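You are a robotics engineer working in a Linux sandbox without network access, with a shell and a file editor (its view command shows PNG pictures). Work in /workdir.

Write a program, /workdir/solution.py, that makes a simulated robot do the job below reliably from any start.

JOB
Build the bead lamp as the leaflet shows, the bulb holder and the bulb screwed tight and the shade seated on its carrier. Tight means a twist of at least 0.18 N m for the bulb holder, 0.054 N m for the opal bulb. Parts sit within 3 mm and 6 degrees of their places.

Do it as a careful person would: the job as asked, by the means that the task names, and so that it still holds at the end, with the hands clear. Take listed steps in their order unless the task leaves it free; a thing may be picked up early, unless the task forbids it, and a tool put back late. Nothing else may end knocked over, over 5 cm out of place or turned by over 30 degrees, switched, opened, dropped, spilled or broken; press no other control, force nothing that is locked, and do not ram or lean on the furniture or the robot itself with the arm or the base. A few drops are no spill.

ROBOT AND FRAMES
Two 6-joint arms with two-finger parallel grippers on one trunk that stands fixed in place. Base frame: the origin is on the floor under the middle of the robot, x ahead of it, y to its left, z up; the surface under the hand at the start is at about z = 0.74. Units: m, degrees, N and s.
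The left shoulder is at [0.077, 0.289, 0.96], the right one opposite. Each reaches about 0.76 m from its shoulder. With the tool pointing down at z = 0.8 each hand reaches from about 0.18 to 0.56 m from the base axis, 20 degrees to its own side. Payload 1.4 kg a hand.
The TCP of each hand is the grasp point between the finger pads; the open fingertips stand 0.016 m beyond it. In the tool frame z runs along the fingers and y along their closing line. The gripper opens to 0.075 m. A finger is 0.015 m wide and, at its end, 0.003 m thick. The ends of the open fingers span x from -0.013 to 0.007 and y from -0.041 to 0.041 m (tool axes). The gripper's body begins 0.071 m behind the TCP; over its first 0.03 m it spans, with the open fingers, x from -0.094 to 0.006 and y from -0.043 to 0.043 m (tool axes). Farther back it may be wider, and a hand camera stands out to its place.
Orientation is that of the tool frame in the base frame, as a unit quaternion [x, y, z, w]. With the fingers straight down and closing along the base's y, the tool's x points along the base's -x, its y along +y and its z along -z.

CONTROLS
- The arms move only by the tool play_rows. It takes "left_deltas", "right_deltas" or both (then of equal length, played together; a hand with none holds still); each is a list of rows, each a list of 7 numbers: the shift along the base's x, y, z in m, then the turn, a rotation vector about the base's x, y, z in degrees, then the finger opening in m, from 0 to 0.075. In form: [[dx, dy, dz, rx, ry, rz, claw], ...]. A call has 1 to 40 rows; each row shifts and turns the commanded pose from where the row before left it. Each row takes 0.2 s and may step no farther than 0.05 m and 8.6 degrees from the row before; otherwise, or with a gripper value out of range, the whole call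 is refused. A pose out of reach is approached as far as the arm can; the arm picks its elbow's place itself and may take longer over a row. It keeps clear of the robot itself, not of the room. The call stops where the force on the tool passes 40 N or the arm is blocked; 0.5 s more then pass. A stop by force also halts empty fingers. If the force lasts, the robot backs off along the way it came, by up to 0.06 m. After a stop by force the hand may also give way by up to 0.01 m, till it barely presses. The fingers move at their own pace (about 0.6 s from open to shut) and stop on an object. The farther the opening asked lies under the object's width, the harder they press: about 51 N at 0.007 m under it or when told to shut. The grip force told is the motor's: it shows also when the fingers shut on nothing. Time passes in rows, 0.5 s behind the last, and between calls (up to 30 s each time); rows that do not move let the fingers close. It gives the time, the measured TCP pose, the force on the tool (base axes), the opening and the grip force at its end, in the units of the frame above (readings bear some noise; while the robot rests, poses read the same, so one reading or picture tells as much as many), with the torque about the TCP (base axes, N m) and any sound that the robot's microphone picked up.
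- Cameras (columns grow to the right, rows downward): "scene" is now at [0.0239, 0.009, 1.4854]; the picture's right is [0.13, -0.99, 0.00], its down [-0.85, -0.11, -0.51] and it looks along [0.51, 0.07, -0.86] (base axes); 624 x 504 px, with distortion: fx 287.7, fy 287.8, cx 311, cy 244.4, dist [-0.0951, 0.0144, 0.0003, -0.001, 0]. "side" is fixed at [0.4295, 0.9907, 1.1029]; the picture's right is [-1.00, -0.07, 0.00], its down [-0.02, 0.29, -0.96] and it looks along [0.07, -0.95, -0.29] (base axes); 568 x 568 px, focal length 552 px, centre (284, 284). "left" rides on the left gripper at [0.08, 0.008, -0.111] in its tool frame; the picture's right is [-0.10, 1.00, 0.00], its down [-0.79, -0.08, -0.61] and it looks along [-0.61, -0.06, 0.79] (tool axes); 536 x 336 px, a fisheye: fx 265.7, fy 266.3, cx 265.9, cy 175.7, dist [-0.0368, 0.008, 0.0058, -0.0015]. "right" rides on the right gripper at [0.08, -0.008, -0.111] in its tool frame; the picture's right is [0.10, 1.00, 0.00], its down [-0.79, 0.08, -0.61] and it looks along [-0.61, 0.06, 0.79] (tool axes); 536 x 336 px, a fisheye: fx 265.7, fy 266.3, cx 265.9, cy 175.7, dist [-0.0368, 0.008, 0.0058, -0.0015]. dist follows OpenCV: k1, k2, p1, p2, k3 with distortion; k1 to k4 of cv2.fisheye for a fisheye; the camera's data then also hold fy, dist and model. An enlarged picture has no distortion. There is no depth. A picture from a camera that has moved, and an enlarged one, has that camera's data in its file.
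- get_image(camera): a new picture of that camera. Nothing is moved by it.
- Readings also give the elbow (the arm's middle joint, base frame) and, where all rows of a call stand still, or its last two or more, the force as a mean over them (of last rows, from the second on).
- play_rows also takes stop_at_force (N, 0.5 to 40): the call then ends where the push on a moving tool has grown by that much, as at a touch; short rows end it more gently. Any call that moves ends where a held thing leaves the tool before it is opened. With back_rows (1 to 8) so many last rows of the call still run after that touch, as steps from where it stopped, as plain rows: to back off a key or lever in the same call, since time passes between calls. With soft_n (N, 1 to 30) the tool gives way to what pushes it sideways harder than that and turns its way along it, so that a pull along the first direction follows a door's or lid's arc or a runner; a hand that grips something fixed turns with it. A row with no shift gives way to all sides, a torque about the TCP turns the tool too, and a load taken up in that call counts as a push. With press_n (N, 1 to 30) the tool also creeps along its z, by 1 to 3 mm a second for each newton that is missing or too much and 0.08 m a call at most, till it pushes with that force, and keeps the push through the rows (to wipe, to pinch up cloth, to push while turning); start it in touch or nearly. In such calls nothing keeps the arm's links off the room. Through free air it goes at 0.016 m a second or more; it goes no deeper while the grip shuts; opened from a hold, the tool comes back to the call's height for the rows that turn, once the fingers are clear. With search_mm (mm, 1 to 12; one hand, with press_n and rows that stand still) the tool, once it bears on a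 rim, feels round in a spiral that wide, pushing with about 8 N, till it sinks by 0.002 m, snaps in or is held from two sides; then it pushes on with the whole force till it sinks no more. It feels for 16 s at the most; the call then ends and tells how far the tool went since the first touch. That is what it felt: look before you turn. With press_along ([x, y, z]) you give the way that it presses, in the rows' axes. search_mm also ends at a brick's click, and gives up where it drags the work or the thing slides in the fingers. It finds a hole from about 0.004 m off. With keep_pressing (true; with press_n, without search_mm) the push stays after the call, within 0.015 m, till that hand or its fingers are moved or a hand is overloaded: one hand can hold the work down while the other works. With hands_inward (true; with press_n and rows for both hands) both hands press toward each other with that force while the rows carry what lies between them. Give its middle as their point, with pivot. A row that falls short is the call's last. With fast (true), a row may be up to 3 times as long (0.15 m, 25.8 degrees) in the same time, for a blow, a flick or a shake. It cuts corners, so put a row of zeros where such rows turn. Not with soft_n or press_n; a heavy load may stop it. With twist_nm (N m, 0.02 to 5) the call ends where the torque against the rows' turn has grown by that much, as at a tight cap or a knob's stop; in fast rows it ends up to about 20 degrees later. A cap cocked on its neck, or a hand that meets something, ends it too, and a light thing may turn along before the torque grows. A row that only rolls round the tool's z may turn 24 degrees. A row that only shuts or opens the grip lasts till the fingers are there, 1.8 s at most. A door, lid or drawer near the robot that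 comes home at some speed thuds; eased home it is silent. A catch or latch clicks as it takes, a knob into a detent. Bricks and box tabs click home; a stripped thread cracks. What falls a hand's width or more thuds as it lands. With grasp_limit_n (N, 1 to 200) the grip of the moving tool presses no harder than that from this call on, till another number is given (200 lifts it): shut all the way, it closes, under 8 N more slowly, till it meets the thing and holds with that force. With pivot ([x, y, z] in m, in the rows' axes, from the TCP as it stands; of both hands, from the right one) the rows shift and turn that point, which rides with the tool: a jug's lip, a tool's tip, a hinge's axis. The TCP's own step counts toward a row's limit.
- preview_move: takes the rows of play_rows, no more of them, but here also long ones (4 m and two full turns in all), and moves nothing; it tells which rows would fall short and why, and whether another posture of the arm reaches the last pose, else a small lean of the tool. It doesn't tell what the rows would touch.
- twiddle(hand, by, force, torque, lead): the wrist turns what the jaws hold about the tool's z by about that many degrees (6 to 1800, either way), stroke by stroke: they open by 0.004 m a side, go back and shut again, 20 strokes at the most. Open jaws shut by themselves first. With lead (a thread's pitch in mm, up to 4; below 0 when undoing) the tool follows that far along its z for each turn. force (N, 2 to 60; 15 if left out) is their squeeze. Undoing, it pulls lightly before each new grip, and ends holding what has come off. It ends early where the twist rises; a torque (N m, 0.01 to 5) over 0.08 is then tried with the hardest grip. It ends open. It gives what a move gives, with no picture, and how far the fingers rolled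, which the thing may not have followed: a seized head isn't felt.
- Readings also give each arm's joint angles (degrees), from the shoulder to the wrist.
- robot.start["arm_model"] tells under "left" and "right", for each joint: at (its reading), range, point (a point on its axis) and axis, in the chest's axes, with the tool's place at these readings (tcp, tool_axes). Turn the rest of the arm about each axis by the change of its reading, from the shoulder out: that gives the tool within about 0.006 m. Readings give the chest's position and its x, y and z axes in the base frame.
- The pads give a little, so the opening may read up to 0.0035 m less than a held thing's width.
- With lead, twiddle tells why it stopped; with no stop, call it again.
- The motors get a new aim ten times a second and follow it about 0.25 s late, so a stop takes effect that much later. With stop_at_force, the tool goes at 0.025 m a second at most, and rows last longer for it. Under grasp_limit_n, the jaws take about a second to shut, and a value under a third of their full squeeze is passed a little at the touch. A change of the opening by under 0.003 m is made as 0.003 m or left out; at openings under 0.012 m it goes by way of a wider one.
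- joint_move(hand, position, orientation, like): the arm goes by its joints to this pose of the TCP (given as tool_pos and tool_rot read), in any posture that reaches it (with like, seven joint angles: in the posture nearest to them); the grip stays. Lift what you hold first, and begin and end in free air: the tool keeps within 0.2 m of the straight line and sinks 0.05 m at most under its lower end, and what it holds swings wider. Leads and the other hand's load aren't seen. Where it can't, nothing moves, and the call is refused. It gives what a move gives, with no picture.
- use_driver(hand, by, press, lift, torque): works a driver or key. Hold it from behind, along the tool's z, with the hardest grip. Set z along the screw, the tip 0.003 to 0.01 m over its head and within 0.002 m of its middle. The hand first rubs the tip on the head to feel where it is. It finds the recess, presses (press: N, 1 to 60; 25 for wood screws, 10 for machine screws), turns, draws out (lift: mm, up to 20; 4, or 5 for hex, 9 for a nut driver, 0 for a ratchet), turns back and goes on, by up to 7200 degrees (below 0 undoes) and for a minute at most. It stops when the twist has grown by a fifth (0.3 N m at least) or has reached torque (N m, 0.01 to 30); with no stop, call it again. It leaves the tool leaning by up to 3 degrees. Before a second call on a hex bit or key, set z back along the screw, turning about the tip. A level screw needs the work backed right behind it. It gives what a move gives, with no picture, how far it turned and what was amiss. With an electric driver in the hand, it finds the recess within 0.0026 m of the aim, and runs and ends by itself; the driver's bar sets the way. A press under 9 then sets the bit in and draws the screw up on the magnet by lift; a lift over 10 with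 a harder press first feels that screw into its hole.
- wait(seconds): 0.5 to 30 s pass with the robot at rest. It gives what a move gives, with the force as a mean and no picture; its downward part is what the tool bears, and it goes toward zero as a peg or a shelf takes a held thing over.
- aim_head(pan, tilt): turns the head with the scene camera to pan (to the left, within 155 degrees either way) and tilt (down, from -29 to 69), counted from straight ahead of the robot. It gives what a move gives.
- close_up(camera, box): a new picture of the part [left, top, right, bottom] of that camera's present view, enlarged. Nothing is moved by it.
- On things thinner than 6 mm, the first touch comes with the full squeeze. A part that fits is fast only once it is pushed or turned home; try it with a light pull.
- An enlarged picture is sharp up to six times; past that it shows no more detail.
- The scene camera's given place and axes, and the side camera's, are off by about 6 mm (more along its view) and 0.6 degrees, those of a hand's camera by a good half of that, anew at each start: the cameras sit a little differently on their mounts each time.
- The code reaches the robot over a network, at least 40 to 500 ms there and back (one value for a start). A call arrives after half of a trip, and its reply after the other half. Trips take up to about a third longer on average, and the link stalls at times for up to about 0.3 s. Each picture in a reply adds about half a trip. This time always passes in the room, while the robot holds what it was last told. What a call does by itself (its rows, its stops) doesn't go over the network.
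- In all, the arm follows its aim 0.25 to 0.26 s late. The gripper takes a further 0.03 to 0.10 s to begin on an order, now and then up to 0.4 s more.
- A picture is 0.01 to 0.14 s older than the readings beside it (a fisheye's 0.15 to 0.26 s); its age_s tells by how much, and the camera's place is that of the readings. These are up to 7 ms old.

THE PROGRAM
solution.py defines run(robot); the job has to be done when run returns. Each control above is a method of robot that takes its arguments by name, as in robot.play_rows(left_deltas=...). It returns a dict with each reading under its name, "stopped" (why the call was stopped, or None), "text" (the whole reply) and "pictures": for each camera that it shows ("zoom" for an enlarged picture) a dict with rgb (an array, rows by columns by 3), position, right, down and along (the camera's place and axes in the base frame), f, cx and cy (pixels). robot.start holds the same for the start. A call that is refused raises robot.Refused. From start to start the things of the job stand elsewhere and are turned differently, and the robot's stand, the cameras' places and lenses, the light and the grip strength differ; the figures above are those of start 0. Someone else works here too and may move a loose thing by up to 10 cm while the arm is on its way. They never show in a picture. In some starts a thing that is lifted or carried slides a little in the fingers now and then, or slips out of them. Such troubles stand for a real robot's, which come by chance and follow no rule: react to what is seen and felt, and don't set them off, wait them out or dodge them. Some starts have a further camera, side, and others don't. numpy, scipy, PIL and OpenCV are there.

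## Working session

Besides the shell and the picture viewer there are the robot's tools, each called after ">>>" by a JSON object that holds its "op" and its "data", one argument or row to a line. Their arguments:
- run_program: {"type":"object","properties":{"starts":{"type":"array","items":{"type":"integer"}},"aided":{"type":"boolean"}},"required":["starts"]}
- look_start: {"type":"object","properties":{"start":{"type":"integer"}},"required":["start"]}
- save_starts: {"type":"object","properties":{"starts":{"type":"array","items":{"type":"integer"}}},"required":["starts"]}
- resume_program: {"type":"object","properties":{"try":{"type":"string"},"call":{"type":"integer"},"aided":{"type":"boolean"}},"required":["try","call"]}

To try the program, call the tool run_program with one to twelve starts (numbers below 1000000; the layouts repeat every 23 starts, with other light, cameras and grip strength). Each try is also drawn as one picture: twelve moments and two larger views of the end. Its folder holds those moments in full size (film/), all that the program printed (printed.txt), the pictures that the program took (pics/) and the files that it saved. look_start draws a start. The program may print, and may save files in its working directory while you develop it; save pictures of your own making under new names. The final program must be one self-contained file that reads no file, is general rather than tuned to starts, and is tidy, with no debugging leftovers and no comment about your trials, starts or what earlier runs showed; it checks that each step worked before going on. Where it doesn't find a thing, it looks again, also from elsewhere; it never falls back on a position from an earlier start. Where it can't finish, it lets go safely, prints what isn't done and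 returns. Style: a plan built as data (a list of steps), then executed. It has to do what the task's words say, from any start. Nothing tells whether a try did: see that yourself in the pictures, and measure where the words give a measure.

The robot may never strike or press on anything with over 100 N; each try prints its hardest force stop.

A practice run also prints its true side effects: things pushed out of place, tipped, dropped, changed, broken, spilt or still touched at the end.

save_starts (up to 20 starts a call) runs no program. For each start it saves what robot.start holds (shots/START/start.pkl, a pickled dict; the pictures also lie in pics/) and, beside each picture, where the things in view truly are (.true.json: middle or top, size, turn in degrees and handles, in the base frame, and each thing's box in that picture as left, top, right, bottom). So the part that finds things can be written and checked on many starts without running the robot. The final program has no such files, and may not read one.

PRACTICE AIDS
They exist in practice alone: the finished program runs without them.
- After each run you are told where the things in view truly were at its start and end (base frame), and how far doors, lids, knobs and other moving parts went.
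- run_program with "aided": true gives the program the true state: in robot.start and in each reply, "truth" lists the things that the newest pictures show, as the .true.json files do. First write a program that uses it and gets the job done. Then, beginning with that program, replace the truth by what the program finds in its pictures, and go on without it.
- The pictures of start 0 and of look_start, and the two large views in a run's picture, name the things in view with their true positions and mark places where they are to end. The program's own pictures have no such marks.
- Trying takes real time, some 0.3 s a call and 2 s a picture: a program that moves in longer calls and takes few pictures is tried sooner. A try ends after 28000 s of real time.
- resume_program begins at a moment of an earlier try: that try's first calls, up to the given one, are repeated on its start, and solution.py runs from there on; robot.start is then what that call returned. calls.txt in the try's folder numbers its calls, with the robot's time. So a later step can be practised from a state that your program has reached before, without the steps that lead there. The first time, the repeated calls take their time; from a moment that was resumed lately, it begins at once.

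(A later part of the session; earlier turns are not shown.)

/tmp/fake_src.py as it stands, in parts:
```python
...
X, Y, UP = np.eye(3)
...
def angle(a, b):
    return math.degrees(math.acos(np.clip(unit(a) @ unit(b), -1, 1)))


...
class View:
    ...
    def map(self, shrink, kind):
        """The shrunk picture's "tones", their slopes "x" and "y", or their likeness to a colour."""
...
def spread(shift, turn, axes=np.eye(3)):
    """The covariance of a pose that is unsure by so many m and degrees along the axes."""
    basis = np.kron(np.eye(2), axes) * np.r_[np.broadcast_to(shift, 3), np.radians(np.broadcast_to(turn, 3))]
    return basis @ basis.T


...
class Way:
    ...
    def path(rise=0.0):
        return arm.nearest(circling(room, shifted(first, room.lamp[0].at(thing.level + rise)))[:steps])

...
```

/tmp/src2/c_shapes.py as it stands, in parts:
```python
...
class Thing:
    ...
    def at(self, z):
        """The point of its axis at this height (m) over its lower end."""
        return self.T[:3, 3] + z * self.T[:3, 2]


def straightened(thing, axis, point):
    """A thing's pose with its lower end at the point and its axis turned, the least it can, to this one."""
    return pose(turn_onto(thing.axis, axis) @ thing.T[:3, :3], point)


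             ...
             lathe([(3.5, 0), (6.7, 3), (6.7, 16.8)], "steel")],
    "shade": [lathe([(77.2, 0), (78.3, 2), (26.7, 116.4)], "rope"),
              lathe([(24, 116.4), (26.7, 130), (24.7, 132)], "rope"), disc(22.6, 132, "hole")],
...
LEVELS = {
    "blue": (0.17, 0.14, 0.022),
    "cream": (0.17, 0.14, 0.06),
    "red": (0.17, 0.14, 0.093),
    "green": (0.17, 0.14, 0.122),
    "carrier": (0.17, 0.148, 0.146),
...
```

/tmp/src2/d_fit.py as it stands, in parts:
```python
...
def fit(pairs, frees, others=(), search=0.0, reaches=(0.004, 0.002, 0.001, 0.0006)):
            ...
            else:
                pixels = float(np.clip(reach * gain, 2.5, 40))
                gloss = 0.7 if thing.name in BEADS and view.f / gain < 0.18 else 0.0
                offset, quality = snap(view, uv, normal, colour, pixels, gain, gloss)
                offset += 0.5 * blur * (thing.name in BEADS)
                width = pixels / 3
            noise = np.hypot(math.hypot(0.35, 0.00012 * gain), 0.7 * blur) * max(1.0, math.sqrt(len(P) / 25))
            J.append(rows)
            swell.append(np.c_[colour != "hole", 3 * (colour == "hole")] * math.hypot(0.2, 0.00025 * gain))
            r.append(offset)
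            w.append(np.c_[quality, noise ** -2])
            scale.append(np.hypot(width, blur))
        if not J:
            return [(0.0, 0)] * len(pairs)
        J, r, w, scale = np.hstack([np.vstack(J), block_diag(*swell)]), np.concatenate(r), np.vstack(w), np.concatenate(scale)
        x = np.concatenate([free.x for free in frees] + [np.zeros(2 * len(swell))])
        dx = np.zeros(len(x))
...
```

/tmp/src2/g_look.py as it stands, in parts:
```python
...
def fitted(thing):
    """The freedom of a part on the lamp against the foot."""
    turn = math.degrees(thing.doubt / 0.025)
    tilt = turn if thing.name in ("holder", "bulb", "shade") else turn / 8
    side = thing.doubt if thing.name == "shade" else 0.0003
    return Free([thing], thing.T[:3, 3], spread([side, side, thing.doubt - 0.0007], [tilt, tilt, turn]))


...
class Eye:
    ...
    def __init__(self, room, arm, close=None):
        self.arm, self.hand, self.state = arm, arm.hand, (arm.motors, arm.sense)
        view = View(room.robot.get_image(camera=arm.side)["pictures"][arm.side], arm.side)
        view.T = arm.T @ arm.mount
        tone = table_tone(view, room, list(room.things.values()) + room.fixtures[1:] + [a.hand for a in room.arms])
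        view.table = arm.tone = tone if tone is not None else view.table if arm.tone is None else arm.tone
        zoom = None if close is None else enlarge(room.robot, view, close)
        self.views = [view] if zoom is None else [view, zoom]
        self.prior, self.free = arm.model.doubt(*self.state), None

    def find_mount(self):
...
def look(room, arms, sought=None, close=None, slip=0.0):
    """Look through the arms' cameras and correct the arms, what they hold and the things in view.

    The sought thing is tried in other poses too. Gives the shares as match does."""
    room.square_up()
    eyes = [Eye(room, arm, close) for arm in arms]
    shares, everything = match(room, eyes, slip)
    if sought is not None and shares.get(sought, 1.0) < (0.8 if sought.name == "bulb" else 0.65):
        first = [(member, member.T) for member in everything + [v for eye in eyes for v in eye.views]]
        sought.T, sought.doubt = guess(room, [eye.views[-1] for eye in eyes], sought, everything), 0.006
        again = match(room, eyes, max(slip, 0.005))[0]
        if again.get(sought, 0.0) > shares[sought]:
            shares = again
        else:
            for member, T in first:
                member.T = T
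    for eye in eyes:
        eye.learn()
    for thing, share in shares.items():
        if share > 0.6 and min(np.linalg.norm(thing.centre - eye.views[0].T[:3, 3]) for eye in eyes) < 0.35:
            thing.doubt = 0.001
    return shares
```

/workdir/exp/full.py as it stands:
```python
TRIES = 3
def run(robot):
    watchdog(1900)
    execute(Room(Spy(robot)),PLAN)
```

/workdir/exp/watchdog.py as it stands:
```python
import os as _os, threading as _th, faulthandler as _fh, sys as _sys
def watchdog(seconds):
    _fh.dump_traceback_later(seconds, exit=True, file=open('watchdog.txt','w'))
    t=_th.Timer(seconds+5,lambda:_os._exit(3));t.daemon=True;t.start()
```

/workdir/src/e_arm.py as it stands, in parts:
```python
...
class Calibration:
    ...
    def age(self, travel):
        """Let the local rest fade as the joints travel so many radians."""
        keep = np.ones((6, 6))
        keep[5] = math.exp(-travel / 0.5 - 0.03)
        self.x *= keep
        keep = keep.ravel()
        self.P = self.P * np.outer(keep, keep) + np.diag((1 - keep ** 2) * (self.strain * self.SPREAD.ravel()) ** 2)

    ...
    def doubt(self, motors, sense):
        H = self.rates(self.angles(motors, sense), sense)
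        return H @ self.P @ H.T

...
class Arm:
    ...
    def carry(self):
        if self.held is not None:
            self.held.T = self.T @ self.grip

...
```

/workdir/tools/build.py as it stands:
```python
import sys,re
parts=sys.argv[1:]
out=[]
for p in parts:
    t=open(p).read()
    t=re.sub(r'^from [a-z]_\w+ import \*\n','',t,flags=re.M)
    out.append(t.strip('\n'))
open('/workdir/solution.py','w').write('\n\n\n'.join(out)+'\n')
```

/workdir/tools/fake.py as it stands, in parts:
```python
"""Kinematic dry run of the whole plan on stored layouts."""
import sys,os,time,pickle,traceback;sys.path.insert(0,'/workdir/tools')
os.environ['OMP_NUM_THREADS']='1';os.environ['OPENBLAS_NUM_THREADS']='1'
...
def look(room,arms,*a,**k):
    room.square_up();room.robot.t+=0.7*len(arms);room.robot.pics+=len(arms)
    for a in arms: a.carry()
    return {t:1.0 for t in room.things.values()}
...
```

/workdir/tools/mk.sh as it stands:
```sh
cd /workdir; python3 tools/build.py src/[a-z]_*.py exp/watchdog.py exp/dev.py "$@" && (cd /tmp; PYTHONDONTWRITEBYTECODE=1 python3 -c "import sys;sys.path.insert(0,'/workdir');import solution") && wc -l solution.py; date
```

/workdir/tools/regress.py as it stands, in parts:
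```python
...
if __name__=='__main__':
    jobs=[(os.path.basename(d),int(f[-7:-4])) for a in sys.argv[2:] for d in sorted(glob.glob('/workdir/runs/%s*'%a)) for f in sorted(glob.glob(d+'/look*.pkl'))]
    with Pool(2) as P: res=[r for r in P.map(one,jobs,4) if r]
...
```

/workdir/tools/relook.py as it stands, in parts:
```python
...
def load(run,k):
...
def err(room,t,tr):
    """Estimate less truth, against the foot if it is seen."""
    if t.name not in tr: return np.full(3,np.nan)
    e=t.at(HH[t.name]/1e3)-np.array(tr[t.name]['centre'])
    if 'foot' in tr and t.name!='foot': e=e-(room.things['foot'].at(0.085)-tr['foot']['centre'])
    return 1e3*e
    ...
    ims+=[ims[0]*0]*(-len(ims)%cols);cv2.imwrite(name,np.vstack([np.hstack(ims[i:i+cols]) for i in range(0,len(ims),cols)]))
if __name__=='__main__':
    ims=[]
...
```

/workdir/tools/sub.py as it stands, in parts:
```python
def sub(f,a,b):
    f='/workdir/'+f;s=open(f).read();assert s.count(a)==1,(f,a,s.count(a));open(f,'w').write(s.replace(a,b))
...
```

```bash
cd /workdir; cat > /tmp/t11.py <<'E'
import sys;sys.path.insert(0,'/workdir/tools')
from relook import *
import relook as RL
from multiprocessing import Pool
R=pickle.load(open('/tmp/reg_s0.pkl','rb'))
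# sequential replay: chains of consecutive shade looks
chains=[];
for r in R:
    if r['kind'] in('over','on') and r['n']==2:
        if chains and chains[-1][0]==r['run'] and chains[-1][1][-1]==r['k']-1: chains[-1][1].append(r['k'])
        else: chains.append((r['run'],[r['k']]))
def replay(c):
    run,ks=c;prev=None;out=[]
    for k in ks:
        room,arms,args,tr=load(run,k);sh=args[0]
        if prev is not None:
            for a,b in zip(room.arms,prev.arms):
                a.model=b.model;d=np.abs(a.motors-b.motors).max()
                if d>0.002: a.model.age(d);a.model.age(0)
                if a.held is not None: a.grip=b.grip;a.carry()
            for n,t in room.things.items():
                if n!='shade' and n in prev.things: t.T=prev.things[n].T
            if sh in room.lamp: sh.T=straightened(sh,UP,room.lamp[0].at(LEVELS['shade'][2]))
        RL.look(room,arms,*args);prev=room
        out.append((sh in room.lamp,1e3*sh.level,*err(room,sh,tr),angle(sh.axis,UP)))
    return out
if __name__=='__main__':
    with Pool(2) as P: res=P.map(replay,[c for c in chains if len(c[1])>3])
    low=np.array([[r for r in o if not r[0]][-1] for o in res]);on=np.array([o[-1] for o in res if o[-1][0]])
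    for n,a in(('low',low),('on',on)):
        xy=np.hypot(a[:,2],a[:,3]);print(n,'xy rms %.2f'%np.sqrt(np.nanmean(xy**2)),np.sort(xy)[::-1][:8],'z mean %.2f'%np.nanmean(a[:,4]),np.sort(np.abs(a[:,4]))[::-1][:4],'tilt',np.sort(a[:,5])[::-1][:3])
E
time timeout 500 python3 /tmp/t11.py
try() { rm -rf /tmp/sx; cp -r src /tmp/sx; (cd /tmp/sx; eval "$1"); echo "== $1"; SRC=/tmp/sx timeout 200 python3 /tmp/t11.py; }
try "sed -i 's/(77.2, 0), (78.3, 2), (26.7, 116.4)/(76.9, 0), (78.0, 2), (26.4, 116.4)/' c_shapes.py"
try "sed -i 's/(77.2, 0), (78.3, 2), (26.7, 116.4)/(77.5, 0), (78.6, 2), (27.0, 116.4)/' c_shapes.py"
try "sed -i 's/\* math.hypot(0.2, 0.00025 \* gain))/* math.hypot(0.2, 0.00025 * gain) * (thing.name != \"shade\"))/' d_fit.py"
try "sed -i 's/\* math.hypot(0.2, 0.00025 \* gain))/* math.hypot(0.2, 0.00025 * gain) * (1 + 2 * (thing.name == \"shade\")))/' d_fit.py"
```

```text
low xy rms 1.30 [3.8 2.6 1.4 1.2 1.2 1.1 1.1 1. ] z mean 0.57 [2.4 2.  1.2 1.2] tilt [1.4 0.5 0.4]
on xy rms 1.50 [4.  3.  1.8 1.7 1.5 1.3 1.3 1.1] z mean 0.56 [2.6 2.1 1.  0.8] tilt [0.5 0.4 0.4]
== sed -i 's/(77.2, 0), (78.3, 2), (26.7, 116.4)/(76.9, 0), (78.0, 2), (26.4, 116.4)/' c_shapes.py
low xy rms 1.71 [4.5 3.  2.1 2.1 1.9 1.8 1.8 1.5] z mean 0.82 [2.7 2.2 1.5 1.3] tilt [1.4 0.6 0.5]
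on xy rms 1.92 [4.8 3.4 2.4 2.3 2.  2.  1.9 1.7] z mean 0.76 [3.  2.5 1.1 1.1] tilt [0.4 0.3 0.3]
== sed -i 's/(77.2, 0), (78.3, 2), (26.7, 116.4)/(77.5, 0), (78.6, 2), (27.0, 116.4)/' c_shapes.py
low xy rms 1.15 [3.  2.2 1.5 1.3 1.3 1.1 1.  1. ] z mean 0.29 [2.1 1.9 0.9 0.9] tilt [1.4 0.4 0.4]
on xy rms 1.27 [3.6 2.5 1.3 1.3 1.1 1.1 1.  1. ] z mean 0.38 [2.3 2.2 0.8 0.7] tilt [0.5 0.4 0.4]
== sed -i 's/\* math.hypot(0.2, 0.00025 \* gain))/* math.hypot(0.2, 0.00025 * gain) * (thing.name != "shade"))/' d_fit.py
low xy rms 1.19 [3.6 1.8 1.2 1.2 1.1 1.1 1.1 1. ] z mean 0.44 [2.3 2.  1.2 1.1] tilt [1.4 0.8 0.5]
on xy rms 1.39 [4.3 2.  1.7 1.6 1.2 1.1 1.1 1. ] z mean 0.55 [2.7 2.2 1.  0.8] tilt [0.5 0.5 0.5]
== sed -i 's/\* math.hypot(0.2, 0.00025 \* gain))/* math.hypot(0.2, 0.00025 * gain) * (1 + 2 * (thing.name == "shade")))/' d_fit.py
low xy rms 1.82 [4.3 3.7 2.4 2.2 1.9 1.9 1.6 1.6] z mean 0.78 [2.6 2.1 1.3 1.3] tilt [1.4 0.6 0.5]
on xy rms 1.96 [4.5 4.1 2.4 2.3 2.1 2.  1.9 1.9] z mean 0.70 [2.9 2.2 1.1 1.1] tilt [0.4 0.4 0.3]
real	0m27.639s
user	0m52.172s
sys	0m1.134s
```

```bash
cd /workdir; try() { rm -rf /tmp/sx; cp -r src /tmp/sx; (cd /tmp/sx; sed -i 's/(77.2, 0), (78.3, 2), (26.7, 116.4)/(77.5, 0), (78.6, 2), (27.0, 116.4)/' c_shapes.py; eval "$1"); echo "== $1"; SRC=/tmp/sx timeout 200 python3 /tmp/t11.py; }
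try "sed -i 's/arm.model.doubt(\*self.state), None/arm.model.doubt(*self.state) + (arm.held is None) * spread(0.001, 0.1), None/' g_look.py"
try "sed -i 's/arm.model.doubt(\*self.state), None/arm.model.doubt(*self.state) + (arm.held is None) * spread(0.002, 0.2), None/' g_look.py"
try "sed -i 's/thing.doubt = 0.001/thing.doubt = 0.002/' g_look.py; sed -i 's/    room.square_up()\$/    room.square_up(); room.lamp[0].doubt = max(0.002, room.lamp[0].doubt)/' g_look.py"
try "sed -i 's/    room.square_up()\$/    room.square_up(); room.lamp[0].doubt = max(0.0027, room.lamp[0].doubt)/' g_look.py;sed -i 's/arm.model.doubt(\*self.state), None/arm.model.doubt(*self.state) + (arm.held is None) * spread(0.001, 0.1), None/' g_look.py"
try "sed -i 's/thing.doubt - 0.0007\], /(thing.doubt - 0.0007) if thing.name != \"shade\" else 0.0003], /' g_look.py"
```

```text
== sed -i 's/arm.model.doubt(\*self.state), None/arm.model.doubt(*self.state) + (arm.held is None) * spread(0.001, 0.1), None/' g_look.py
low xy rms 1.59 [2.4 2.3 2.2 2.1 2.  2.  1.8 1.7] z mean -0.60 [1.4 1.3 1.1 1.1] tilt [1.6 0.5 0.4]
on xy rms 1.40 [2.1 2.  2.  1.9 1.8 1.8 1.6 1.5] z mean -0.55 [1.3 0.9 0.9 0.8] tilt [0.6 0.4 0.3]
== sed -i 's/arm.model.doubt(\*self.state), None/arm.model.doubt(*self.state) + (arm.held is None) * spread(0.002, 0.2), None/' g_look.py
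low xy rms 1.82 [2.7 2.6 2.4 2.3 2.2 2.2 2.2 2.2] z mean -0.65 [1.5 1.2 1.1 1. ] tilt [1.5 0.5 0.4]
on xy rms 1.65 [2.7 2.5 2.4 2.2 2.1 2.  1.9 1.8] z mean -0.56 [1.5 1.2 1.  0.9] tilt [0.5 0.4 0.4]
== sed -i 's/thing.doubt = 0.001/thing.doubt = 0.002/' g_look.py; sed -i 's/    room.square_up()$/    room.square_up(); room.lamp[0].doubt = max(0.002, room.lamp[0].doubt)/' g_look.py
low xy rms 1.14 [3.  2.2 1.5 1.3 1.2 1.  1.  1. ] z mean 0.33 [2.1 1.9 1.  1. ] tilt [1.4 0.4 0.4]
on xy rms 1.30 [3.6 2.7 1.5 1.4 1.3 1.  1.  1. ] z mean 0.35 [2.2 1.9 0.8 0.7] tilt [0.6 0.5 0.4]
== sed -i 's/    room.square_up()$/    room.square_up(); room.lamp[0].doubt = max(0.0027, room.lamp[0].doubt)/' g_look.py;sed -i 's/arm.model.doubt(\*self.state), None/arm.model.doubt(*self.state) + (arm.held is None) * spread(0.001, 0.1), None/' g_look.py
low xy rms 1.80 [2.6 2.5 2.5 2.4 2.3 2.2 2.2 2.2] z mean -0.61 [1.5 1.3 1.2 1.2] tilt [1.6 0.5 0.5]
on xy rms 1.58 [2.5 2.3 2.3 2.2 1.9 1.9 1.8 1.8] z mean -0.62 [1.4 1.1 1.  1. ] tilt [0.6 0.5 0.3]
== sed -i 's/thing.doubt - 0.0007\], /(thing.doubt - 0.0007) if thing.name != "shade" else 0.0003], /' g_look.py
low xy rms 1.15 [3.  2.2 1.5 1.3 1.3 1.1 1.  1. ] z mean 0.29 [2.1 1.9 0.9 0.9] tilt [1.4 0.4 0.4]
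on xy rms 1.16 [3.3 2.  1.2 1.1 1.  1.  1.  0.9] z mean -0.13 [0.7 0.4 0.4 0.3] tilt [1.6 0.6 0.5]
```

```bash
cd /workdir; try() { rm -rf /tmp/sx; cp -r src /tmp/sx; (cd /tmp/sx; eval "$1"); echo "== $1" | sed 's/.*None\/arm/arm/'; SRC=/tmp/sx timeout 200 python3 /tmp/t11.py; }
F() { echo "sed -i 's/arm.model.doubt(\*self.state), None/arm.model.doubt(*self.state) + (arm.held is None) * spread($1, $2), None/' g_look.py"; }
Z="sed -i 's/thing.doubt - 0.0007\], /(thing.doubt - 0.0007) if thing.name != \"shade\" else 0.0005], /' g_look.py"
try "$(F 0.001 0.1)"
try "$(F 0.0005 0.05)"
try "$(F 0.001 0.1); $Z"
try "$(F 0.001 0.1); sed -i 's/(77.2, 0), (78.3, 2), (26.7, 116.4)/(77.0, 0), (78.1, 2), (26.5, 116.4)/' c_shapes.py"
try "$(F 0.001 0.1); sed -i 's/\* math.hypot(0.2, 0.00025 \* gain))/* math.hypot(0.2, 0.00025 * gain) * (1 + (thing.name == \"shade\")))/' d_fit.py"
try "$(F 0.001 0.0)"
```

```text
arm.model.doubt(*self.state) + (arm.held is None) * spread(0.001, 0.1), None/' g_look.py
low xy rms 1.02 [1.7 1.7 1.5 1.5 1.4 1.3 1.2 0.9] z mean -0.33 [1.1 1.  0.9 0.7] tilt [1.5 0.5 0.4]
on xy rms 0.98 [1.4 1.4 1.4 1.3 1.2 1.2 1.1 1.1] z mean -0.36 [0.9 0.6 0.6 0.6] tilt [0.5 0.4 0.3]
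arm.model.doubt(*self.state) + (arm.held is None) * spread(0.0005, 0.05), None/' g_look.py
low xy rms 0.78 [1.4 1.2 1.2 1.2 1.1 1.  0.9 0.8] z mean -0.19 [0.8 0.8 0.7 0.6] tilt [1.5 0.4 0.4]
on xy rms 0.83 [1.3 1.2 1.1 1.1 1.1 1.  1.  0.9] z mean -0.24 [0.7 0.6 0.6 0.6] tilt [0.5 0.4 0.3]
arm.model.doubt(*self.state) + (arm.held is None) * spread(0.001, 0.1), None/' g_look.py; sed -i 's/thing.doubt - 0.0007\], /(thing.doubt - 0.0007) if thing.name != "shade" else 0.0005], /' g_look.py
low xy rms 1.02 [1.7 1.7 1.5 1.5 1.4 1.3 1.2 0.9] z mean -0.33 [1.1 1.  0.9 0.7] tilt [1.5 0.5 0.4]
on xy rms 0.98 [1.6 1.3 1.3 1.3 1.2 1.2 1.1 1.1] z mean -0.36 [0.5 0.5 0.5 0.5] tilt [0.4 0.4 0.3]
arm.model.doubt(*self.state) + (arm.held is None) * spread(0.001, 0.1), None/' g_look.py; sed -i 's/(77.2, 0), (78.3, 2), (26.7, 116.4)/(77.0, 0), (78.1, 2), (26.5, 116.4)/' c_shapes.py
low xy rms 0.73 [1.4 1.2 1.1 1.1 1.  1.  0.7 0.7] z mean -0.16 [0.7 0.7 0.6 0.6] tilt [1.5 0.5 0.4]
on xy rms 0.79 [1.2 1.1 1.1 1.  1.  0.9 0.9 0.9] z mean -0.21 [0.6 0.5 0.5 0.5] tilt [0.4 0.3 0.3]
arm.model.doubt(*self.state) + (arm.held is None) * spread(0.001, 0.1), None/' g_look.py; sed -i 's/\* math.hypot(0.2, 0.00025 \* gain))/* math.hypot(0.2, 0.00025 * gain) * (1 + (thing.name == "shade")))/' d_fit.py
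low xy rms 0.83 [1.6 1.4 1.3 1.2 1.1 1.  1.  0.9] z mean -0.24 [1.  0.7 0.7 0.7] tilt [1.5 0.5 0.4]
on xy rms 0.85 [1.4 1.4 1.1 1.1 1.  1.  0.9 0.9] z mean -0.29 [0.8 0.7 0.6 0.6] tilt [0.4 0.4 0.3]
arm.model.doubt(*self.state) + (arm.held is None) * spread(0.001, 0.0), None/' g_look.py
low xy rms 0.90 [1.6 1.5 1.5 1.3 1.3 1.2 1.1 0.7] z mean -0.34 [1.  1.  0.8 0.7] tilt [1.5 0.4 0.4]
on xy rms 0.91 [1.4 1.2 1.1 1.1 1.1 1.1 1.1 1.1] z mean -0.37 [0.8 0.8 0.7 0.7] tilt [0.5 0.4 0.3]
```

```bash
cd /workdir; cat > tools/chains.py <<'E'
"""Sequential replay of the looks over the lamp. usage: chains.py runs..."""
import sys;sys.path.insert(0,'/workdir/tools')
from relook import *
import relook as RL
from multiprocessing import Pool
def find_chains(runs):
    chains=[]
    for d in sorted(g for a in runs for g in glob.glob('/workdir/runs/%s*'%a)):
        run=os.path.basename(d)
        for f in sorted(glob.glob(d+'/look*.pkl')):
            s=pickle.load(open(f,'rb'));k=int(f[-7:-4])
            if len(s['sides'])==2 and s['args']:
                if chains and chains[-1][0]==run and chains[-1][1][-1]==k-1 and chains[-1][2]==s['args'][0]: chains[-1][1].append(k)
                else: chains.append((run,[k],s['args'][0]))
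    return [c for c in chains if re.search(os.environ.get('ONLY',''),c[2])]
def replay(c):
    run,ks,name=c;prev=None;out=[]
    for k in ks:
        room,arms,args,tr=load(run,k);sh=args[0]
        if prev is not None:
            for a,b in zip(room.arms,prev.arms):
                a.model=b.model;d=np.abs(a.motors-b.motors).max()
                if d>0.002: a.model.age(d);a.model.age(0)
                if a.held is not None: a.grip=b.grip;a.carry()
            for n,t in room.things.items():
                if n!=name and n in prev.things: t.T=prev.things[n].T
        r=RL.look(room,arms,*args);prev=room
        out.append((sh in room.lamp,1e3*sh.level,*err(room,sh,tr),angle(sh.axis,UP),r.get(sh,-1),k))
    return out
if __name__=='__main__':
    C=find_chains(sys.argv[1:])
    with Pool(2) as P: res=P.map(replay,C,1)
    pickle.dump((C,res),open('/tmp/chains.pkl','wb'))
    for name in LEVELS:
        meet=1e3*LEVELS[name][0] if name!='shade' else 150
        a=np.array([r for c,o in zip(C,res) if c[2]==name for r in o if r[1]<meet+8 and not r[0]])
        if len(a):
            xy=np.hypot(a[:,2],a[:,3]);print('%-7s n%3d xy rms %.2f'%(name,len(a),np.sqrt(np.nanmean(xy**2))),np.sort(np.nan_to_num(xy))[::-1][:8],'z %.2f+-%.2f'%(np.nanmean(a[:,4]),np.nanstd(a[:,4])),np.sort(np.abs(np.nan_to_num(a[:,4])))[::-1][:3],'share',(100*np.sort(a[:,6])[:3]).round())
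E
time timeout 570 python3 tools/chains.py 026 027
```

```text
blue    n 52 xy rms 0.81 [1.6 1.5 1.3 1.2 1.2 1.2 1.1 1.1] z 0.37+-0.56 [1.6 1.3 1.3] share [72. 75. 76.]
cream   n 69 xy rms 0.69 [1.6 1.4 1.2 1.1 1.1 1.1 1.  1. ] z 0.22+-0.49 [1.8 1.3 1.1] share [22. 27. 57.]
red     n 84 xy rms 0.91 [3.  2.8 2.1 1.3 1.2 1.2 1.2 1.2] z 0.30+-0.53 [1.7 1.4 1.4] share [68. 83. 84.]
green   n 68 xy rms 0.84 [2.  1.4 1.3 1.3 1.3 1.3 1.2 1.2] z 0.35+-1.39 [9.2 6.3 1.3] share [70. 70. 75.]
carrier n 58 xy rms 0.90 [2.3 1.8 1.7 1.6 1.4 1.4 1.3 1.3] z 0.73+-0.42 [1.9 1.7 1.3] share [62. 69. 70.]
holder  n 63 xy rms 0.79 [2.  1.7 1.7 1.4 1.4 1.2 1.2 1.2] z 0.00+-0.36 [0.9 0.8 0.7] share [56. 58. 59.]
bulb    n 49 xy rms 1.03 [2.1 2.1 2.1 2.1 1.7 1.7 1.6 1.5] z 0.23+-0.48 [1.2 1.1 1.1] share [80. 80. 80.]
shade   n 67 xy rms 1.40 [3.8 3.7 3.7 3.3 2.8 2.6 2.3 2.2] z 0.69+-0.72 [2.5 2.4 2.4] share [72. 72. 73.]
real	7m15.235s
user	14m9.709s
sys	0m4.880s
```

```bash
cd /workdir; cat > /tmp/p2.py <<'E'
import sys;sys.path.insert(0,'/workdir/tools')
from sub import *
sub('src/c_shapes.py','(77.2, 0), (78.3, 2), (26.7, 116.4)','(77.1, 0), (78.2, 2), (26.6, 116.4)')
sub('src/g_look.py','''        self.prior, self.free = arm.model.doubt(*self.state), None
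''','''        # Looks from one place repeat their errors, so a watching arm is never taken to be known exactly.
        self.prior, self.free = arm.model.doubt(*self.state) + (arm.held is None) * spread(0.0007, 0.06), None
''')
E
python3 /tmp/p2.py; time timeout 570 python3 tools/chains.py 026 027
```

```text
blue    n 53 xy rms 0.72 [1.4 1.3 1.1 1.1 1.  1.  1.  1. ] z 0.05+-0.45 [1.1 1.  0.8] share [74. 75. 79.]
cream   n 66 xy rms 0.67 [1.3 1.1 1.1 1.1 1.  1.  1.  1. ] z -0.19+-0.41 [1. 1. 1.] share [68. 68. 69.]
red     n 84 xy rms 0.79 [2.9 2.6 1.2 1.2 1.2 1.1 1.1 1. ] z -0.06+-0.48 [1.5 1.1 0.9] share [82. 83. 83.]
green   n 68 xy rms 0.69 [1.4 1.2 1.2 1.2 1.1 1.1 1.  1. ] z 0.07+-1.39 [9.1 6.  1.2] share [71. 72. 84.]
carrier n 58 xy rms 0.67 [1.2 1.2 1.1 1.  1.  1.  1.  1. ] z 0.39+-0.32 [1.1 0.9 0.9] share [79. 79. 81.]
holder  n 65 xy rms 0.73 [1.4 1.4 1.4 1.3 1.3 1.2 1.2 1.1] z -0.32+-0.38 [1.3 1.2 0.9] share [60. 60. 61.]
bulb    n 49 xy rms 0.96 [2.  1.9 1.9 1.8 1.6 1.6 1.5 1.5] z 0.15+-0.39 [0.9 0.7 0.7] share [79. 79. 80.]
shade   n 68 xy rms 0.91 [1.9 1.8 1.7 1.7 1.5 1.5 1.5 1.4] z -0.10+-0.36 [1.1 0.8 0.8] share [72. 74. 75.]
real	7m16.843s
user	14m13.477s
sys	0m4.865s
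```

```bash
cd /workdir; sed -i 's/TRIES = 3/TRIES = 4/; s/watchdog(1900)/watchdog(2400)/' exp/full.py; sh tools/mk.sh exp/full.py; rm -rf /tmp/src1; cp -r src /tmp/src1; df -h /workdir | tail -1; du -sh runs
```

```text
2410 solution.py
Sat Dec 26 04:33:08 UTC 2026
/dev/vda        252G  5.0G   77G   7% /
3.5G	runs
```

>>> {"op": "run_program", "data": {
  "starts": [46,47,48,49,50,51,52,53,54,55,56,59],
  "aided": true
}}

```text
start 46: the program ran to its end; ended at 972 s after 566 calls; force stops 0; side effects: none; picture: runs/028_start46/film.png
truly, at the start (base frame, m): weighted lamp foot middle [0.561, 0.004, 0.825], turned 55.0 degrees; blue lamp bead middle [0.383, 0.142, 0.759], turned 161.0 degrees; cream lamp bead middle [0.41, 0.046, 0.756], turned -107.0 degrees; red lamp bead middle [0.645, 0.151, 0.754], turned 28.0 degrees; green lamp bead middle [0.429, 0.227, 0.752], turned 80.0 degrees; brass shade carrier middle [0.385, 0.379, 0.748], turned -7.0 degrees; coiled rope shade middle [0.332, -0.139, 0.806], turned 79.0 degrees; bulb holder middle [0.293, 0.142, 0.753], turned 37.0 degrees; opal bulb middle [0.609, -0.236, 0.757], turned -102.0 degrees; drilled bulb block middle [0.52, -0.18, 0.751], turned -90.0 degrees
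truly, at the end (base frame, m): weighted lamp foot middle [0.341, -0.081, 0.825], turned 19.0 degrees; blue lamp bead middle [0.34, -0.081, 0.781], turned 138.0 degrees; cream lamp bead middle [0.341, -0.081, 0.816], turned -112.0 degrees; red lamp bead middle [0.34, -0.082, 0.847], turned -26.0 degrees; green lamp bead middle [0.34, -0.082, 0.874], turned 34.0 degrees; brass shade carrier middle [0.341, -0.082, 0.894], turned -95.0 degrees; coiled rope shade middle [0.342, -0.081, 0.955], turned 104.0 degrees; bulb holder middle [0.341, -0.081, 0.923], turned 73.0 degrees; opal bulb middle [0.341, -0.081, 0.962], turned -77.0 degrees
The lamp is built.

start 47: the program ran to its end; ended at 1000 s after 665 calls; force stops 0; side effects: none; picture: runs/028_start47/film.png
truly, at the start (base frame, m): weighted lamp foot middle [0.34, -0.108, 0.825], turned 94.0 degrees; blue lamp bead middle [0.385, 0.278, 0.759], turned -54.0 degrees; cream lamp bead middle [0.496, 0.019, 0.756], turned -74.0 degrees; red lamp bead middle [0.374, 0.042, 0.754], turned -132.0 degrees; green lamp bead middle [0.28, 0.031, 0.752], turned 54.0 degrees; brass shade carrier middle [0.415, 0.486, 0.748], turned -166.0 degrees; coiled rope shade middle [0.533, -0.38, 0.806], turned 120.0 degrees; bulb holder middle [0.489, 0.092, 0.753], turned 20.0 degrees; opal bulb middle [0.469, -0.099, 0.765], turned 108.0 degrees; drilled bulb block middle [0.463, -0.147, 0.751], turned -100.0 degrees
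truly, at the end (base frame, m): weighted lamp foot middle [0.291, -0.109, 0.825], turned 110.0 degrees; blue lamp bead middle [0.29, -0.11, 0.781], turned -116.0 degrees; cream lamp bead middle [0.29, -0.109, 0.816], turned -100.0 degrees; red lamp bead middle [0.29, -0.109, 0.847], turned -128.0 degrees; green lamp bead middle [0.29, -0.109, 0.874], turned 36.0 degrees; brass shade carrier middle [0.29, -0.109, 0.894], turned 71.0 degrees; coiled rope shade middle [0.289, -0.108, 0.955], turned -180.0 degrees; bulb holder middle [0.291, -0.109, 0.923], turned 58.0 degrees; opal bulb middle [0.291, -0.109, 0.962], turned 111.0 degrees; drilled bulb block middle [0.463, -0.147, 0.751], turned -100.0 degrees
The lamp is built.

start 48: the program ran to its end; ended at 1155 s after 662 calls; force stops 0; side effects: none; picture: runs/028_start48/film.png
truly, at the start (base frame, m): weighted lamp foot middle [0.574, 0.014, 0.825], turned -63.0 degrees; blue lamp bead middle [0.408, 0.135, 0.759], turned 105.0 degrees; cream lamp bead middle [0.505, 0.212, 0.756], turned -119.0 degrees; red lamp bead middle [0.618, 0.197, 0.754], turned -54.0 degrees; green lamp bead middle [0.396, 0.047, 0.752], turned 124.0 degrees; brass shade carrier middle [0.422, 0.38, 0.748], turned 11.0 degrees; coiled rope shade middle [0.441, -0.315, 0.806], turned -163.0 degrees; bulb holder middle [0.349, -0.049, 0.753], turned -152.0 degrees; opal bulb middle [0.747, -0.127, 0.757], turned 142.0 degrees; drilled bulb block middle [0.57, -0.13, 0.751], turned -90.0 degrees
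truly, at the end (base frame, m): weighted lamp foot middle [0.378, -0.108, 0.825], turned -91.0 degrees; blue lamp bead middle [0.378, -0.109, 0.781], turned 65.0 degrees; cream lamp bead middle [0.378, -0.108, 0.816], turned -161.0 degrees; red lamp bead middle [0.378, -0.109, 0.847], turned -97.0 degrees; green lamp bead middle [0.378, -0.109, 0.874], turned 99.0 degrees; brass shade carrier middle [0.378, -0.109, 0.894], turned -98.0 degrees; coiled rope shade middle [0.377, -0.106, 0.955], turned -165.0 degrees; bulb holder middle [0.378, -0.108, 0.923], turned -163.0 degrees; opal bulb middle [0.378, -0.108, 0.962], turned 113.0 degrees
The lamp is built.

start 49: the program ran to its end; ended at 1143 s after 630 calls; force stops 0; side effects: none; picture: runs/028_start49/film.png
truly, at the start (base frame, m): weighted lamp foot middle [0.495, 0.123, 0.825], turned 175.0 degrees; blue lamp bead middle [0.37, 0.364, 0.759], turned -16.0 degrees; cream lamp bead middle [0.458, 0.252, 0.756], turned -97.0 degrees; red lamp bead middle [0.284, 0.201, 0.754], turned -145.0 degrees; green lamp bead middle [0.536, 0.312, 0.752], turned -123.0 degrees; brass shade carrier middle [0.415, 0.577, 0.748], turned 116.0 degrees; coiled rope shade middle [0.527, -0.219, 0.806], turned 41.0 degrees; bulb holder middle [0.36, 0.148, 0.753], turned -137.0 degrees; opal bulb middle [0.297, -0.142, 0.757], turned -44.0 degrees; drilled bulb block middle [0.47, -0.03, 0.751], turned -90.0 degrees
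truly, at the end (base frame, m): weighted lamp foot middle [0.288, 0.036, 0.825], turned 113.0 degrees; blue lamp bead middle [0.288, 0.036, 0.781], turned -79.0 degrees; cream lamp bead middle [0.288, 0.036, 0.816], turned -142.0 degrees; red lamp bead middle [0.288, 0.036, 0.847], turned -131.0 degrees; green lamp bead middle [0.288, 0.036, 0.874], turned -174.0 degrees; brass shade carrier middle [0.288, 0.035, 0.894], turned -17.0 degrees; coiled rope shade middle [0.288, 0.036, 0.955], turned 80.0 degrees; bulb holder middle [0.288, 0.036, 0.923], turned 88.0 degrees; opal bulb middle [0.288, 0.036, 0.962], turned 109.0 degrees
TROUBLE t=33 the foot is not where it was @ stand>bring>fetch>take
TROUBLE t=724 the bulb has slid to the fingertips @ screw>thread>hover>fetch>take
The lamp is built.

start 50: the program ran to its end; ended at 1204 s after 695 calls; force stops 0; side effects: none; picture: runs/028_start50/film.png
truly, at the start (base frame, m): weighted lamp foot middle [0.613, 0.02, 0.825], turned 29.0 degrees; blue lamp bead middle [0.378, 0.028, 0.759], turned -100.0 degrees; cream lamp bead middle [0.486, 0.201, 0.756], turned 135.0 degrees; red lamp bead middle [0.57, 0.253, 0.754], turned 109.0 degrees; green lamp bead middle [0.405, 0.158, 0.752], turned 71.0 degrees; brass shade carrier middle [0.465, 0.396, 0.748], turned 175.0 degrees; coiled rope shade middle [0.439, -0.233, 0.806], turned -86.0 degrees; bulb holder middle [0.456, -0.005, 0.753], turned -80.0 degrees; opal bulb middle [0.666, -0.169, 0.757], turned -168.0 degrees; drilled bulb block middle [0.57, -0.18, 0.751], turned -90.0 degrees
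truly, at the end (base frame, m): weighted lamp foot middle [0.398, -0.138, 0.825], turned -5.0 degrees; blue lamp bead middle [0.398, -0.138, 0.781], turned -136.0 degrees; cream lamp bead middle [0.398, -0.138, 0.816], turned 86.0 degrees; red lamp bead middle [0.398, -0.139, 0.847], turned 47.0 degrees; green lamp bead middle [0.398, -0.138, 0.874], turned 35.0 degrees; brass shade carrier middle [0.398, -0.138, 0.894], turned 85.0 degrees; coiled rope shade middle [0.399, -0.137, 0.955], turned -59.0 degrees; bulb holder middle [0.398, -0.138, 0.923], turned -162.0 degrees; opal bulb middle [0.398, -0.138, 0.962], turned 107.0 degrees
TROUBLE t=41 the fingers missed the shade @ stand>bring>fetch>take
The lamp is built.

start 51: the program ran to its end; ended at 882 s after 523 calls; force stops 0; side effects: none; picture: runs/028_start51/film.png
truly, at the start (base frame, m): weighted lamp foot middle [0.463, 0.098, 0.825], turned -31.0 degrees; blue lamp bead middle [0.539, 0.269, 0.759], turned -180.0 degrees; cream lamp bead middle [0.35, 0.304, 0.756], turned -150.0 degrees; red lamp bead middle [0.446, 0.317, 0.754], turned 10.0 degrees; green lamp bead middle [0.594, 0.089, 0.752], turned 105.0 degrees; brass shade carrier middle [0.492, 0.568, 0.748], turned 96.0 degrees; coiled rope shade middle [0.525, -0.26, 0.806], turned 86.0 degrees; bulb holder middle [0.407, -0.045, 0.753], turned 150.0 degrees; opal bulb middle [0.351, -0.191, 0.757], turned -89.0 degrees; drilled bulb block middle [0.52, -0.08, 0.751], turned -90.0 degrees
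truly, at the end (base frame, m): weighted lamp foot middle [0.332, 0.122, 0.825], turned -28.0 degrees; blue lamp bead middle [0.332, 0.122, 0.781], turned 148.0 degrees; cream lamp bead middle [0.331, 0.123, 0.816], turned -178.0 degrees; red lamp bead middle [0.332, 0.122, 0.847], turned -22.0 degrees; green lamp bead middle [0.331, 0.123, 0.874], turned 104.0 degrees; brass shade carrier middle [0.332, 0.123, 0.894], turned -4.0 degrees; coiled rope shade middle [0.332, 0.123, 0.955], turned 143.0 degrees; bulb holder middle [0.332, 0.122, 0.923], turned -160.0 degrees; opal bulb middle [0.332, 0.122, 0.962], turned -131.0 degrees
The lamp is built.

start 52: the program ran to its end; ended at 1034 s after 596 calls; force stops 0; side effects: none; picture: runs/028_start52/film.png
truly, at the start (base frame, m): weighted lamp foot middle [0.45, 0.12, 0.825], turned -90.0 degrees; blue lamp bead middle [0.288, 0.27, 0.759], turned 71.0 degrees; cream lamp bead middle [0.404, 0.233, 0.756], turned -7.0 degrees; red lamp bead middle [0.564, 0.26, 0.754], turned -97.0 degrees; green lamp bead middle [0.327, 0.068, 0.752], turned -104.0 degrees; brass shade carrier middle [0.4, 0.512, 0.748], turned -142.0 degrees; coiled rope shade middle [0.562, -0.247, 0.806], turned 131.0 degrees; bulb holder middle [0.582, 0.069, 0.753], turned -178.0 degrees; opal bulb middle [0.556, -0.062, 0.757], turned 22.0 degrees; drilled bulb block middle [0.47, -0.03, 0.751], turned -90.0 degrees
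truly, at the end (base frame, m): weighted lamp foot middle [0.282, -0.12, 0.825], turned -136.0 degrees; blue lamp bead middle [0.282, -0.121, 0.781], turned 65.0 degrees; cream lamp bead middle [0.282, -0.121, 0.816], turned -56.0 degrees; red lamp bead middle [0.282, -0.121, 0.847], turned -163.0 degrees; green lamp bead middle [0.283, -0.121, 0.874], turned -140.0 degrees; brass shade carrier middle [0.282, -0.121, 0.894], turned 177.0 degrees; coiled rope shade middle [0.283, -0.12, 0.955], turned 173.0 degrees; bulb holder middle [0.282, -0.12, 0.923], turned 70.0 degrees; opal bulb middle [0.282, -0.12, 0.962], turned 123.0 degrees
The lamp is built.

start 53: the program ran to its end; ended at 1071 s after 651 calls; force stops 0; side effects: none; picture: runs/028_start53/film.png
truly, at the start (base frame, m): weighted lamp foot middle [0.593, 0.052, 0.825], turned -58.0 degrees; blue lamp bead middle [0.396, 0.17, 0.759], turned -17.0 degrees; cream lamp bead middle [0.543, 0.268, 0.756], turned -159.0 degrees; red lamp bead middle [0.549, 0.186, 0.754], turned -99.0 degrees; green lamp bead middle [0.44, 0.282, 0.752], turned -96.0 degrees; brass shade carrier middle [0.541, 0.444, 0.748], turned 130.0 degrees; coiled rope shade middle [0.514, -0.369, 0.806], turned -75.0 degrees; bulb holder middle [0.502, -0.101, 0.753], turned 62.0 degrees; opal bulb middle [0.75, -0.09, 0.757], turned -18.0 degrees; drilled bulb block middle [0.57, -0.13, 0.751], turned -90.0 degrees
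truly, at the end (base frame, m): weighted lamp foot middle [0.38, 0.053, 0.825], turned -74.0 degrees; blue lamp bead middle [0.38, 0.053, 0.781], turned -7.0 degrees; cream lamp bead middle [0.38, 0.054, 0.816], turned 167.0 degrees; red lamp bead middle [0.38, 0.053, 0.847], turned -130.0 degrees; green lamp bead middle [0.38, 0.053, 0.874], turned -126.0 degrees; brass shade carrier middle [0.38, 0.053, 0.894], turned 102.0 degrees; coiled rope shade middle [0.38, 0.052, 0.955], turned -99.0 degrees; bulb holder middle [0.38, 0.053, 0.923], turned 165.0 degrees; opal bulb middle [0.38, 0.053, 0.962], turned 73.0 degrees
The lamp is built.

start 54: the program ran to its end; ended at 976 s after 636 calls; force stops 0; side effects: none; picture: runs/028_start54/film.png
truly, at the start (base frame, m): weighted lamp foot middle [0.513, 0.0, 0.825], turned 76.0 degrees; blue lamp bead middle [0.51, 0.248, 0.759], turned -88.0 degrees; cream lamp bead middle [0.532, 0.386, 0.756], turned -20.0 degrees; red lamp bead middle [0.387, 0.146, 0.754], turned -119.0 degrees; green lamp bead middle [0.419, -0.141, 0.752], turned 89.0 degrees; brass shade carrier middle [0.464, 0.541, 0.748], turned -11.0 degrees; coiled rope shade middle [0.432, -0.307, 0.806], turned -120.0 degrees; bulb holder middle [0.678, -0.358, 0.753], turned 22.0 degrees; opal bulb middle [0.688, -0.126, 0.757], turned 70.0 degrees; drilled bulb block middle [0.57, -0.13, 0.751], turned -90.0 degrees
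truly, at the end (base frame, m): weighted lamp foot middle [0.385, -0.023, 0.825], turned 50.0 degrees; blue lamp bead middle [0.386, -0.023, 0.781], turned -137.0 degrees; cream lamp bead middle [0.386, -0.022, 0.816], turned -92.0 degrees; red lamp bead middle [0.386, -0.023, 0.847], turned -143.0 degrees; green lamp bead middle [0.386, -0.023, 0.874], turned 97.0 degrees; brass shade carrier middle [0.386, -0.023, 0.894], turned -95.0 degrees; coiled rope shade middle [0.388, -0.022, 0.955], turned -68.0 degrees; bulb holder middle [0.385, -0.023, 0.923], turned -117.0 degrees; opal bulb middle [0.385, -0.023, 0.962], turned 130.0 degrees
The lamp is built.

start 55: the program ran to its end; ended at 1292 s after 648 calls; force stops 0; side effects: none; picture: runs/028_start55/film.png
truly, at the start (base frame, m): weighted lamp foot middle [0.463, 0.089, 0.825], turned -167.0 degrees; blue lamp bead middle [0.421, 0.33, 0.759], turned -101.0 degrees; cream lamp bead middle [0.594, 0.15, 0.756], turned -53.0 degrees; red lamp bead middle [0.317, 0.189, 0.754], turned -153.0 degrees; green lamp bead middle [0.445, 0.209, 0.752], turned 77.0 degrees; brass shade carrier middle [0.453, 0.54, 0.748], turned -120.0 degrees; coiled rope shade middle [0.407, -0.22, 0.806], turned 6.0 degrees; bulb holder middle [0.431, -0.044, 0.753], turned -88.0 degrees; opal bulb middle [0.656, 0.0, 0.757], turned 91.0 degrees; drilled bulb block middle [0.52, -0.08, 0.751], turned -90.0 degrees
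truly, at the end (base frame, m): weighted lamp foot middle [0.33, 0.075, 0.825], turned 176.0 degrees; blue lamp bead middle [0.33, 0.074, 0.781], turned -154.0 degrees; cream lamp bead middle [0.33, 0.075, 0.816], turned -93.0 degrees; red lamp bead middle [0.33, 0.075, 0.847], turned -174.0 degrees; green lamp bead middle [0.33, 0.075, 0.874], turned 28.0 degrees; brass shade carrier middle [0.33, 0.075, 0.894], turned -168.0 degrees; coiled rope shade middle [0.33, 0.075, 0.955], turned 2.0 degrees; bulb holder middle [0.33, 0.075, 0.923], turned -154.0 degrees; opal bulb middle [0.33, 0.075, 0.962], turned 125.0 degrees
TROUBLE t=146 the cream slipped out of the fingers @ thread>hover>fetch>take>move>follow>follow>play
TROUBLE t=336 the green is not where it was @ thread>hover>fetch>take
TROUBLE t=1184 the shade slipped out of the fingers @ cover>hover>travel>follow>follow>play
The lamp is built.

start 56: the program ran to its end; ended at 961 s after 618 calls; force stops 0; side effects: none; picture: runs/028_start56/film.png
truly, at the start (base frame, m): weighted lamp foot middle [0.425, 0.159, 0.825], turned -172.0 degrees; blue lamp bead middle [0.292, 0.274, 0.759], turned 53.0 degrees; cream lamp bead middle [0.606, 0.317, 0.756], turned 151.0 degrees; red lamp bead middle [0.276, 0.169, 0.754], turned -96.0 degrees; green lamp bead middle [0.614, 0.215, 0.752], turned -151.0 degrees; brass shade carrier middle [0.375, 0.443, 0.748], turned 164.0 degrees; coiled rope shade middle [0.469, -0.215, 0.806], turned -50.0 degrees; bulb holder middle [0.539, 0.128, 0.753], turned 124.0 degrees; opal bulb middle [0.458, -0.091, 0.757], turned 82.0 degrees; drilled bulb block middle [0.563, -0.035, 0.751], turned -116.0 degrees
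truly, at the end (base frame, m): weighted lamp foot middle [0.281, -0.012, 0.825], turned 132.0 degrees; blue lamp bead middle [0.281, -0.012, 0.781], turned 29.0 degrees; cream lamp bead middle [0.281, -0.012, 0.816], turned 119.0 degrees; red lamp bead middle [0.281, -0.012, 0.847], turned -119.0 degrees; green lamp bead middle [0.281, -0.012, 0.874], turned 145.0 degrees; brass shade carrier middle [0.282, -0.012, 0.894], turned 63.0 degrees; coiled rope shade middle [0.281, -0.012, 0.955], turned 4.0 degrees; bulb holder middle [0.281, -0.012, 0.923], turned 35.0 degrees; opal bulb middle [0.281, -0.012, 0.962], turned 53.0 degrees
TROUBLE t=114 the cream slipped out of the fingers @ thread>hover>travel>follow>follow>play
TROUBLE t=370 the holder is not where it was @ screw>thread>hover>fetch>take
The lamp is built.

start 59: the program ran to its end; ended at 530 s after 400 calls; force stops 0; side effects: none; picture: runs/028_start59/film.png
truly, at the start (base frame, m): weighted lamp foot middle [0.518, 0.062, 0.825], turned -5.0 degrees; blue lamp bead middle [0.642, 0.109, 0.759], turned 100.0 degrees; cream lamp bead middle [0.389, 0.167, 0.756], turned 113.0 degrees; red lamp bead middle [0.418, 0.26, 0.754], turned 13.0 degrees; green lamp bead middle [0.715, 0.001, 0.752], turned 125.0 degrees; brass shade carrier middle [0.503, 0.472, 0.748], turned 62.0 degrees; coiled rope shade middle [0.567, -0.372, 0.806], turned -42.0 degrees; bulb holder middle [0.374, 0.059, 0.753], turned 155.0 degrees; opal bulb middle [0.383, -0.093, 0.757], turned 119.0 degrees; drilled bulb block middle [0.57, -0.18, 0.751], turned -90.0 degrees
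truly, at the end (base frame, m): weighted lamp foot middle [0.378, -0.107, 0.825], turned -35.0 degrees; blue lamp bead middle [0.378, -0.107, 0.781], turned 52.0 degrees; cream lamp bead middle [0.377, -0.108, 0.816], turned 156.0 degrees; red lamp bead middle [0.378, -0.108, 0.847], turned -36.0 degrees; green lamp bead middle [0.378, -0.108, 0.874], turned 103.0 degrees; brass shade carrier middle [0.378, -0.107, 0.894], turned 0.0 degrees; coiled rope shade middle [0.418, 0.26, 0.806], turned 38.0 degrees; bulb holder middle [0.368, -0.026, 0.753], turned -65.0 degrees; opal bulb middle [0.454, -0.271, 0.757], turned 82.0 degrees
TROUBLE t=65 the foot is not where it was @ stand>bring>fetch>take
TROUBLE t=180 the cream slipped out of the fingers @ thread>hover>travel>follow>follow>play
TROUBLE t=206 the cream slipped out of the fingers @ thread>hover>fetch>take>move>follow>follow>play
TROUBLE t=516 the holder is out of the hands' reach @ within_reach>rake
TROUBLE t=525 the holder is out of the hands' reach @ within_reach>rake
TROUBLE t=525 the holder is out of the hands' reach @ within_reach>rake
TROUBLE t=525 the holder is out of the hands' reach @ within_reach>rake
Given up. Not done: screw on the bulb holder, screw in the bulb, seat the shade.
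```

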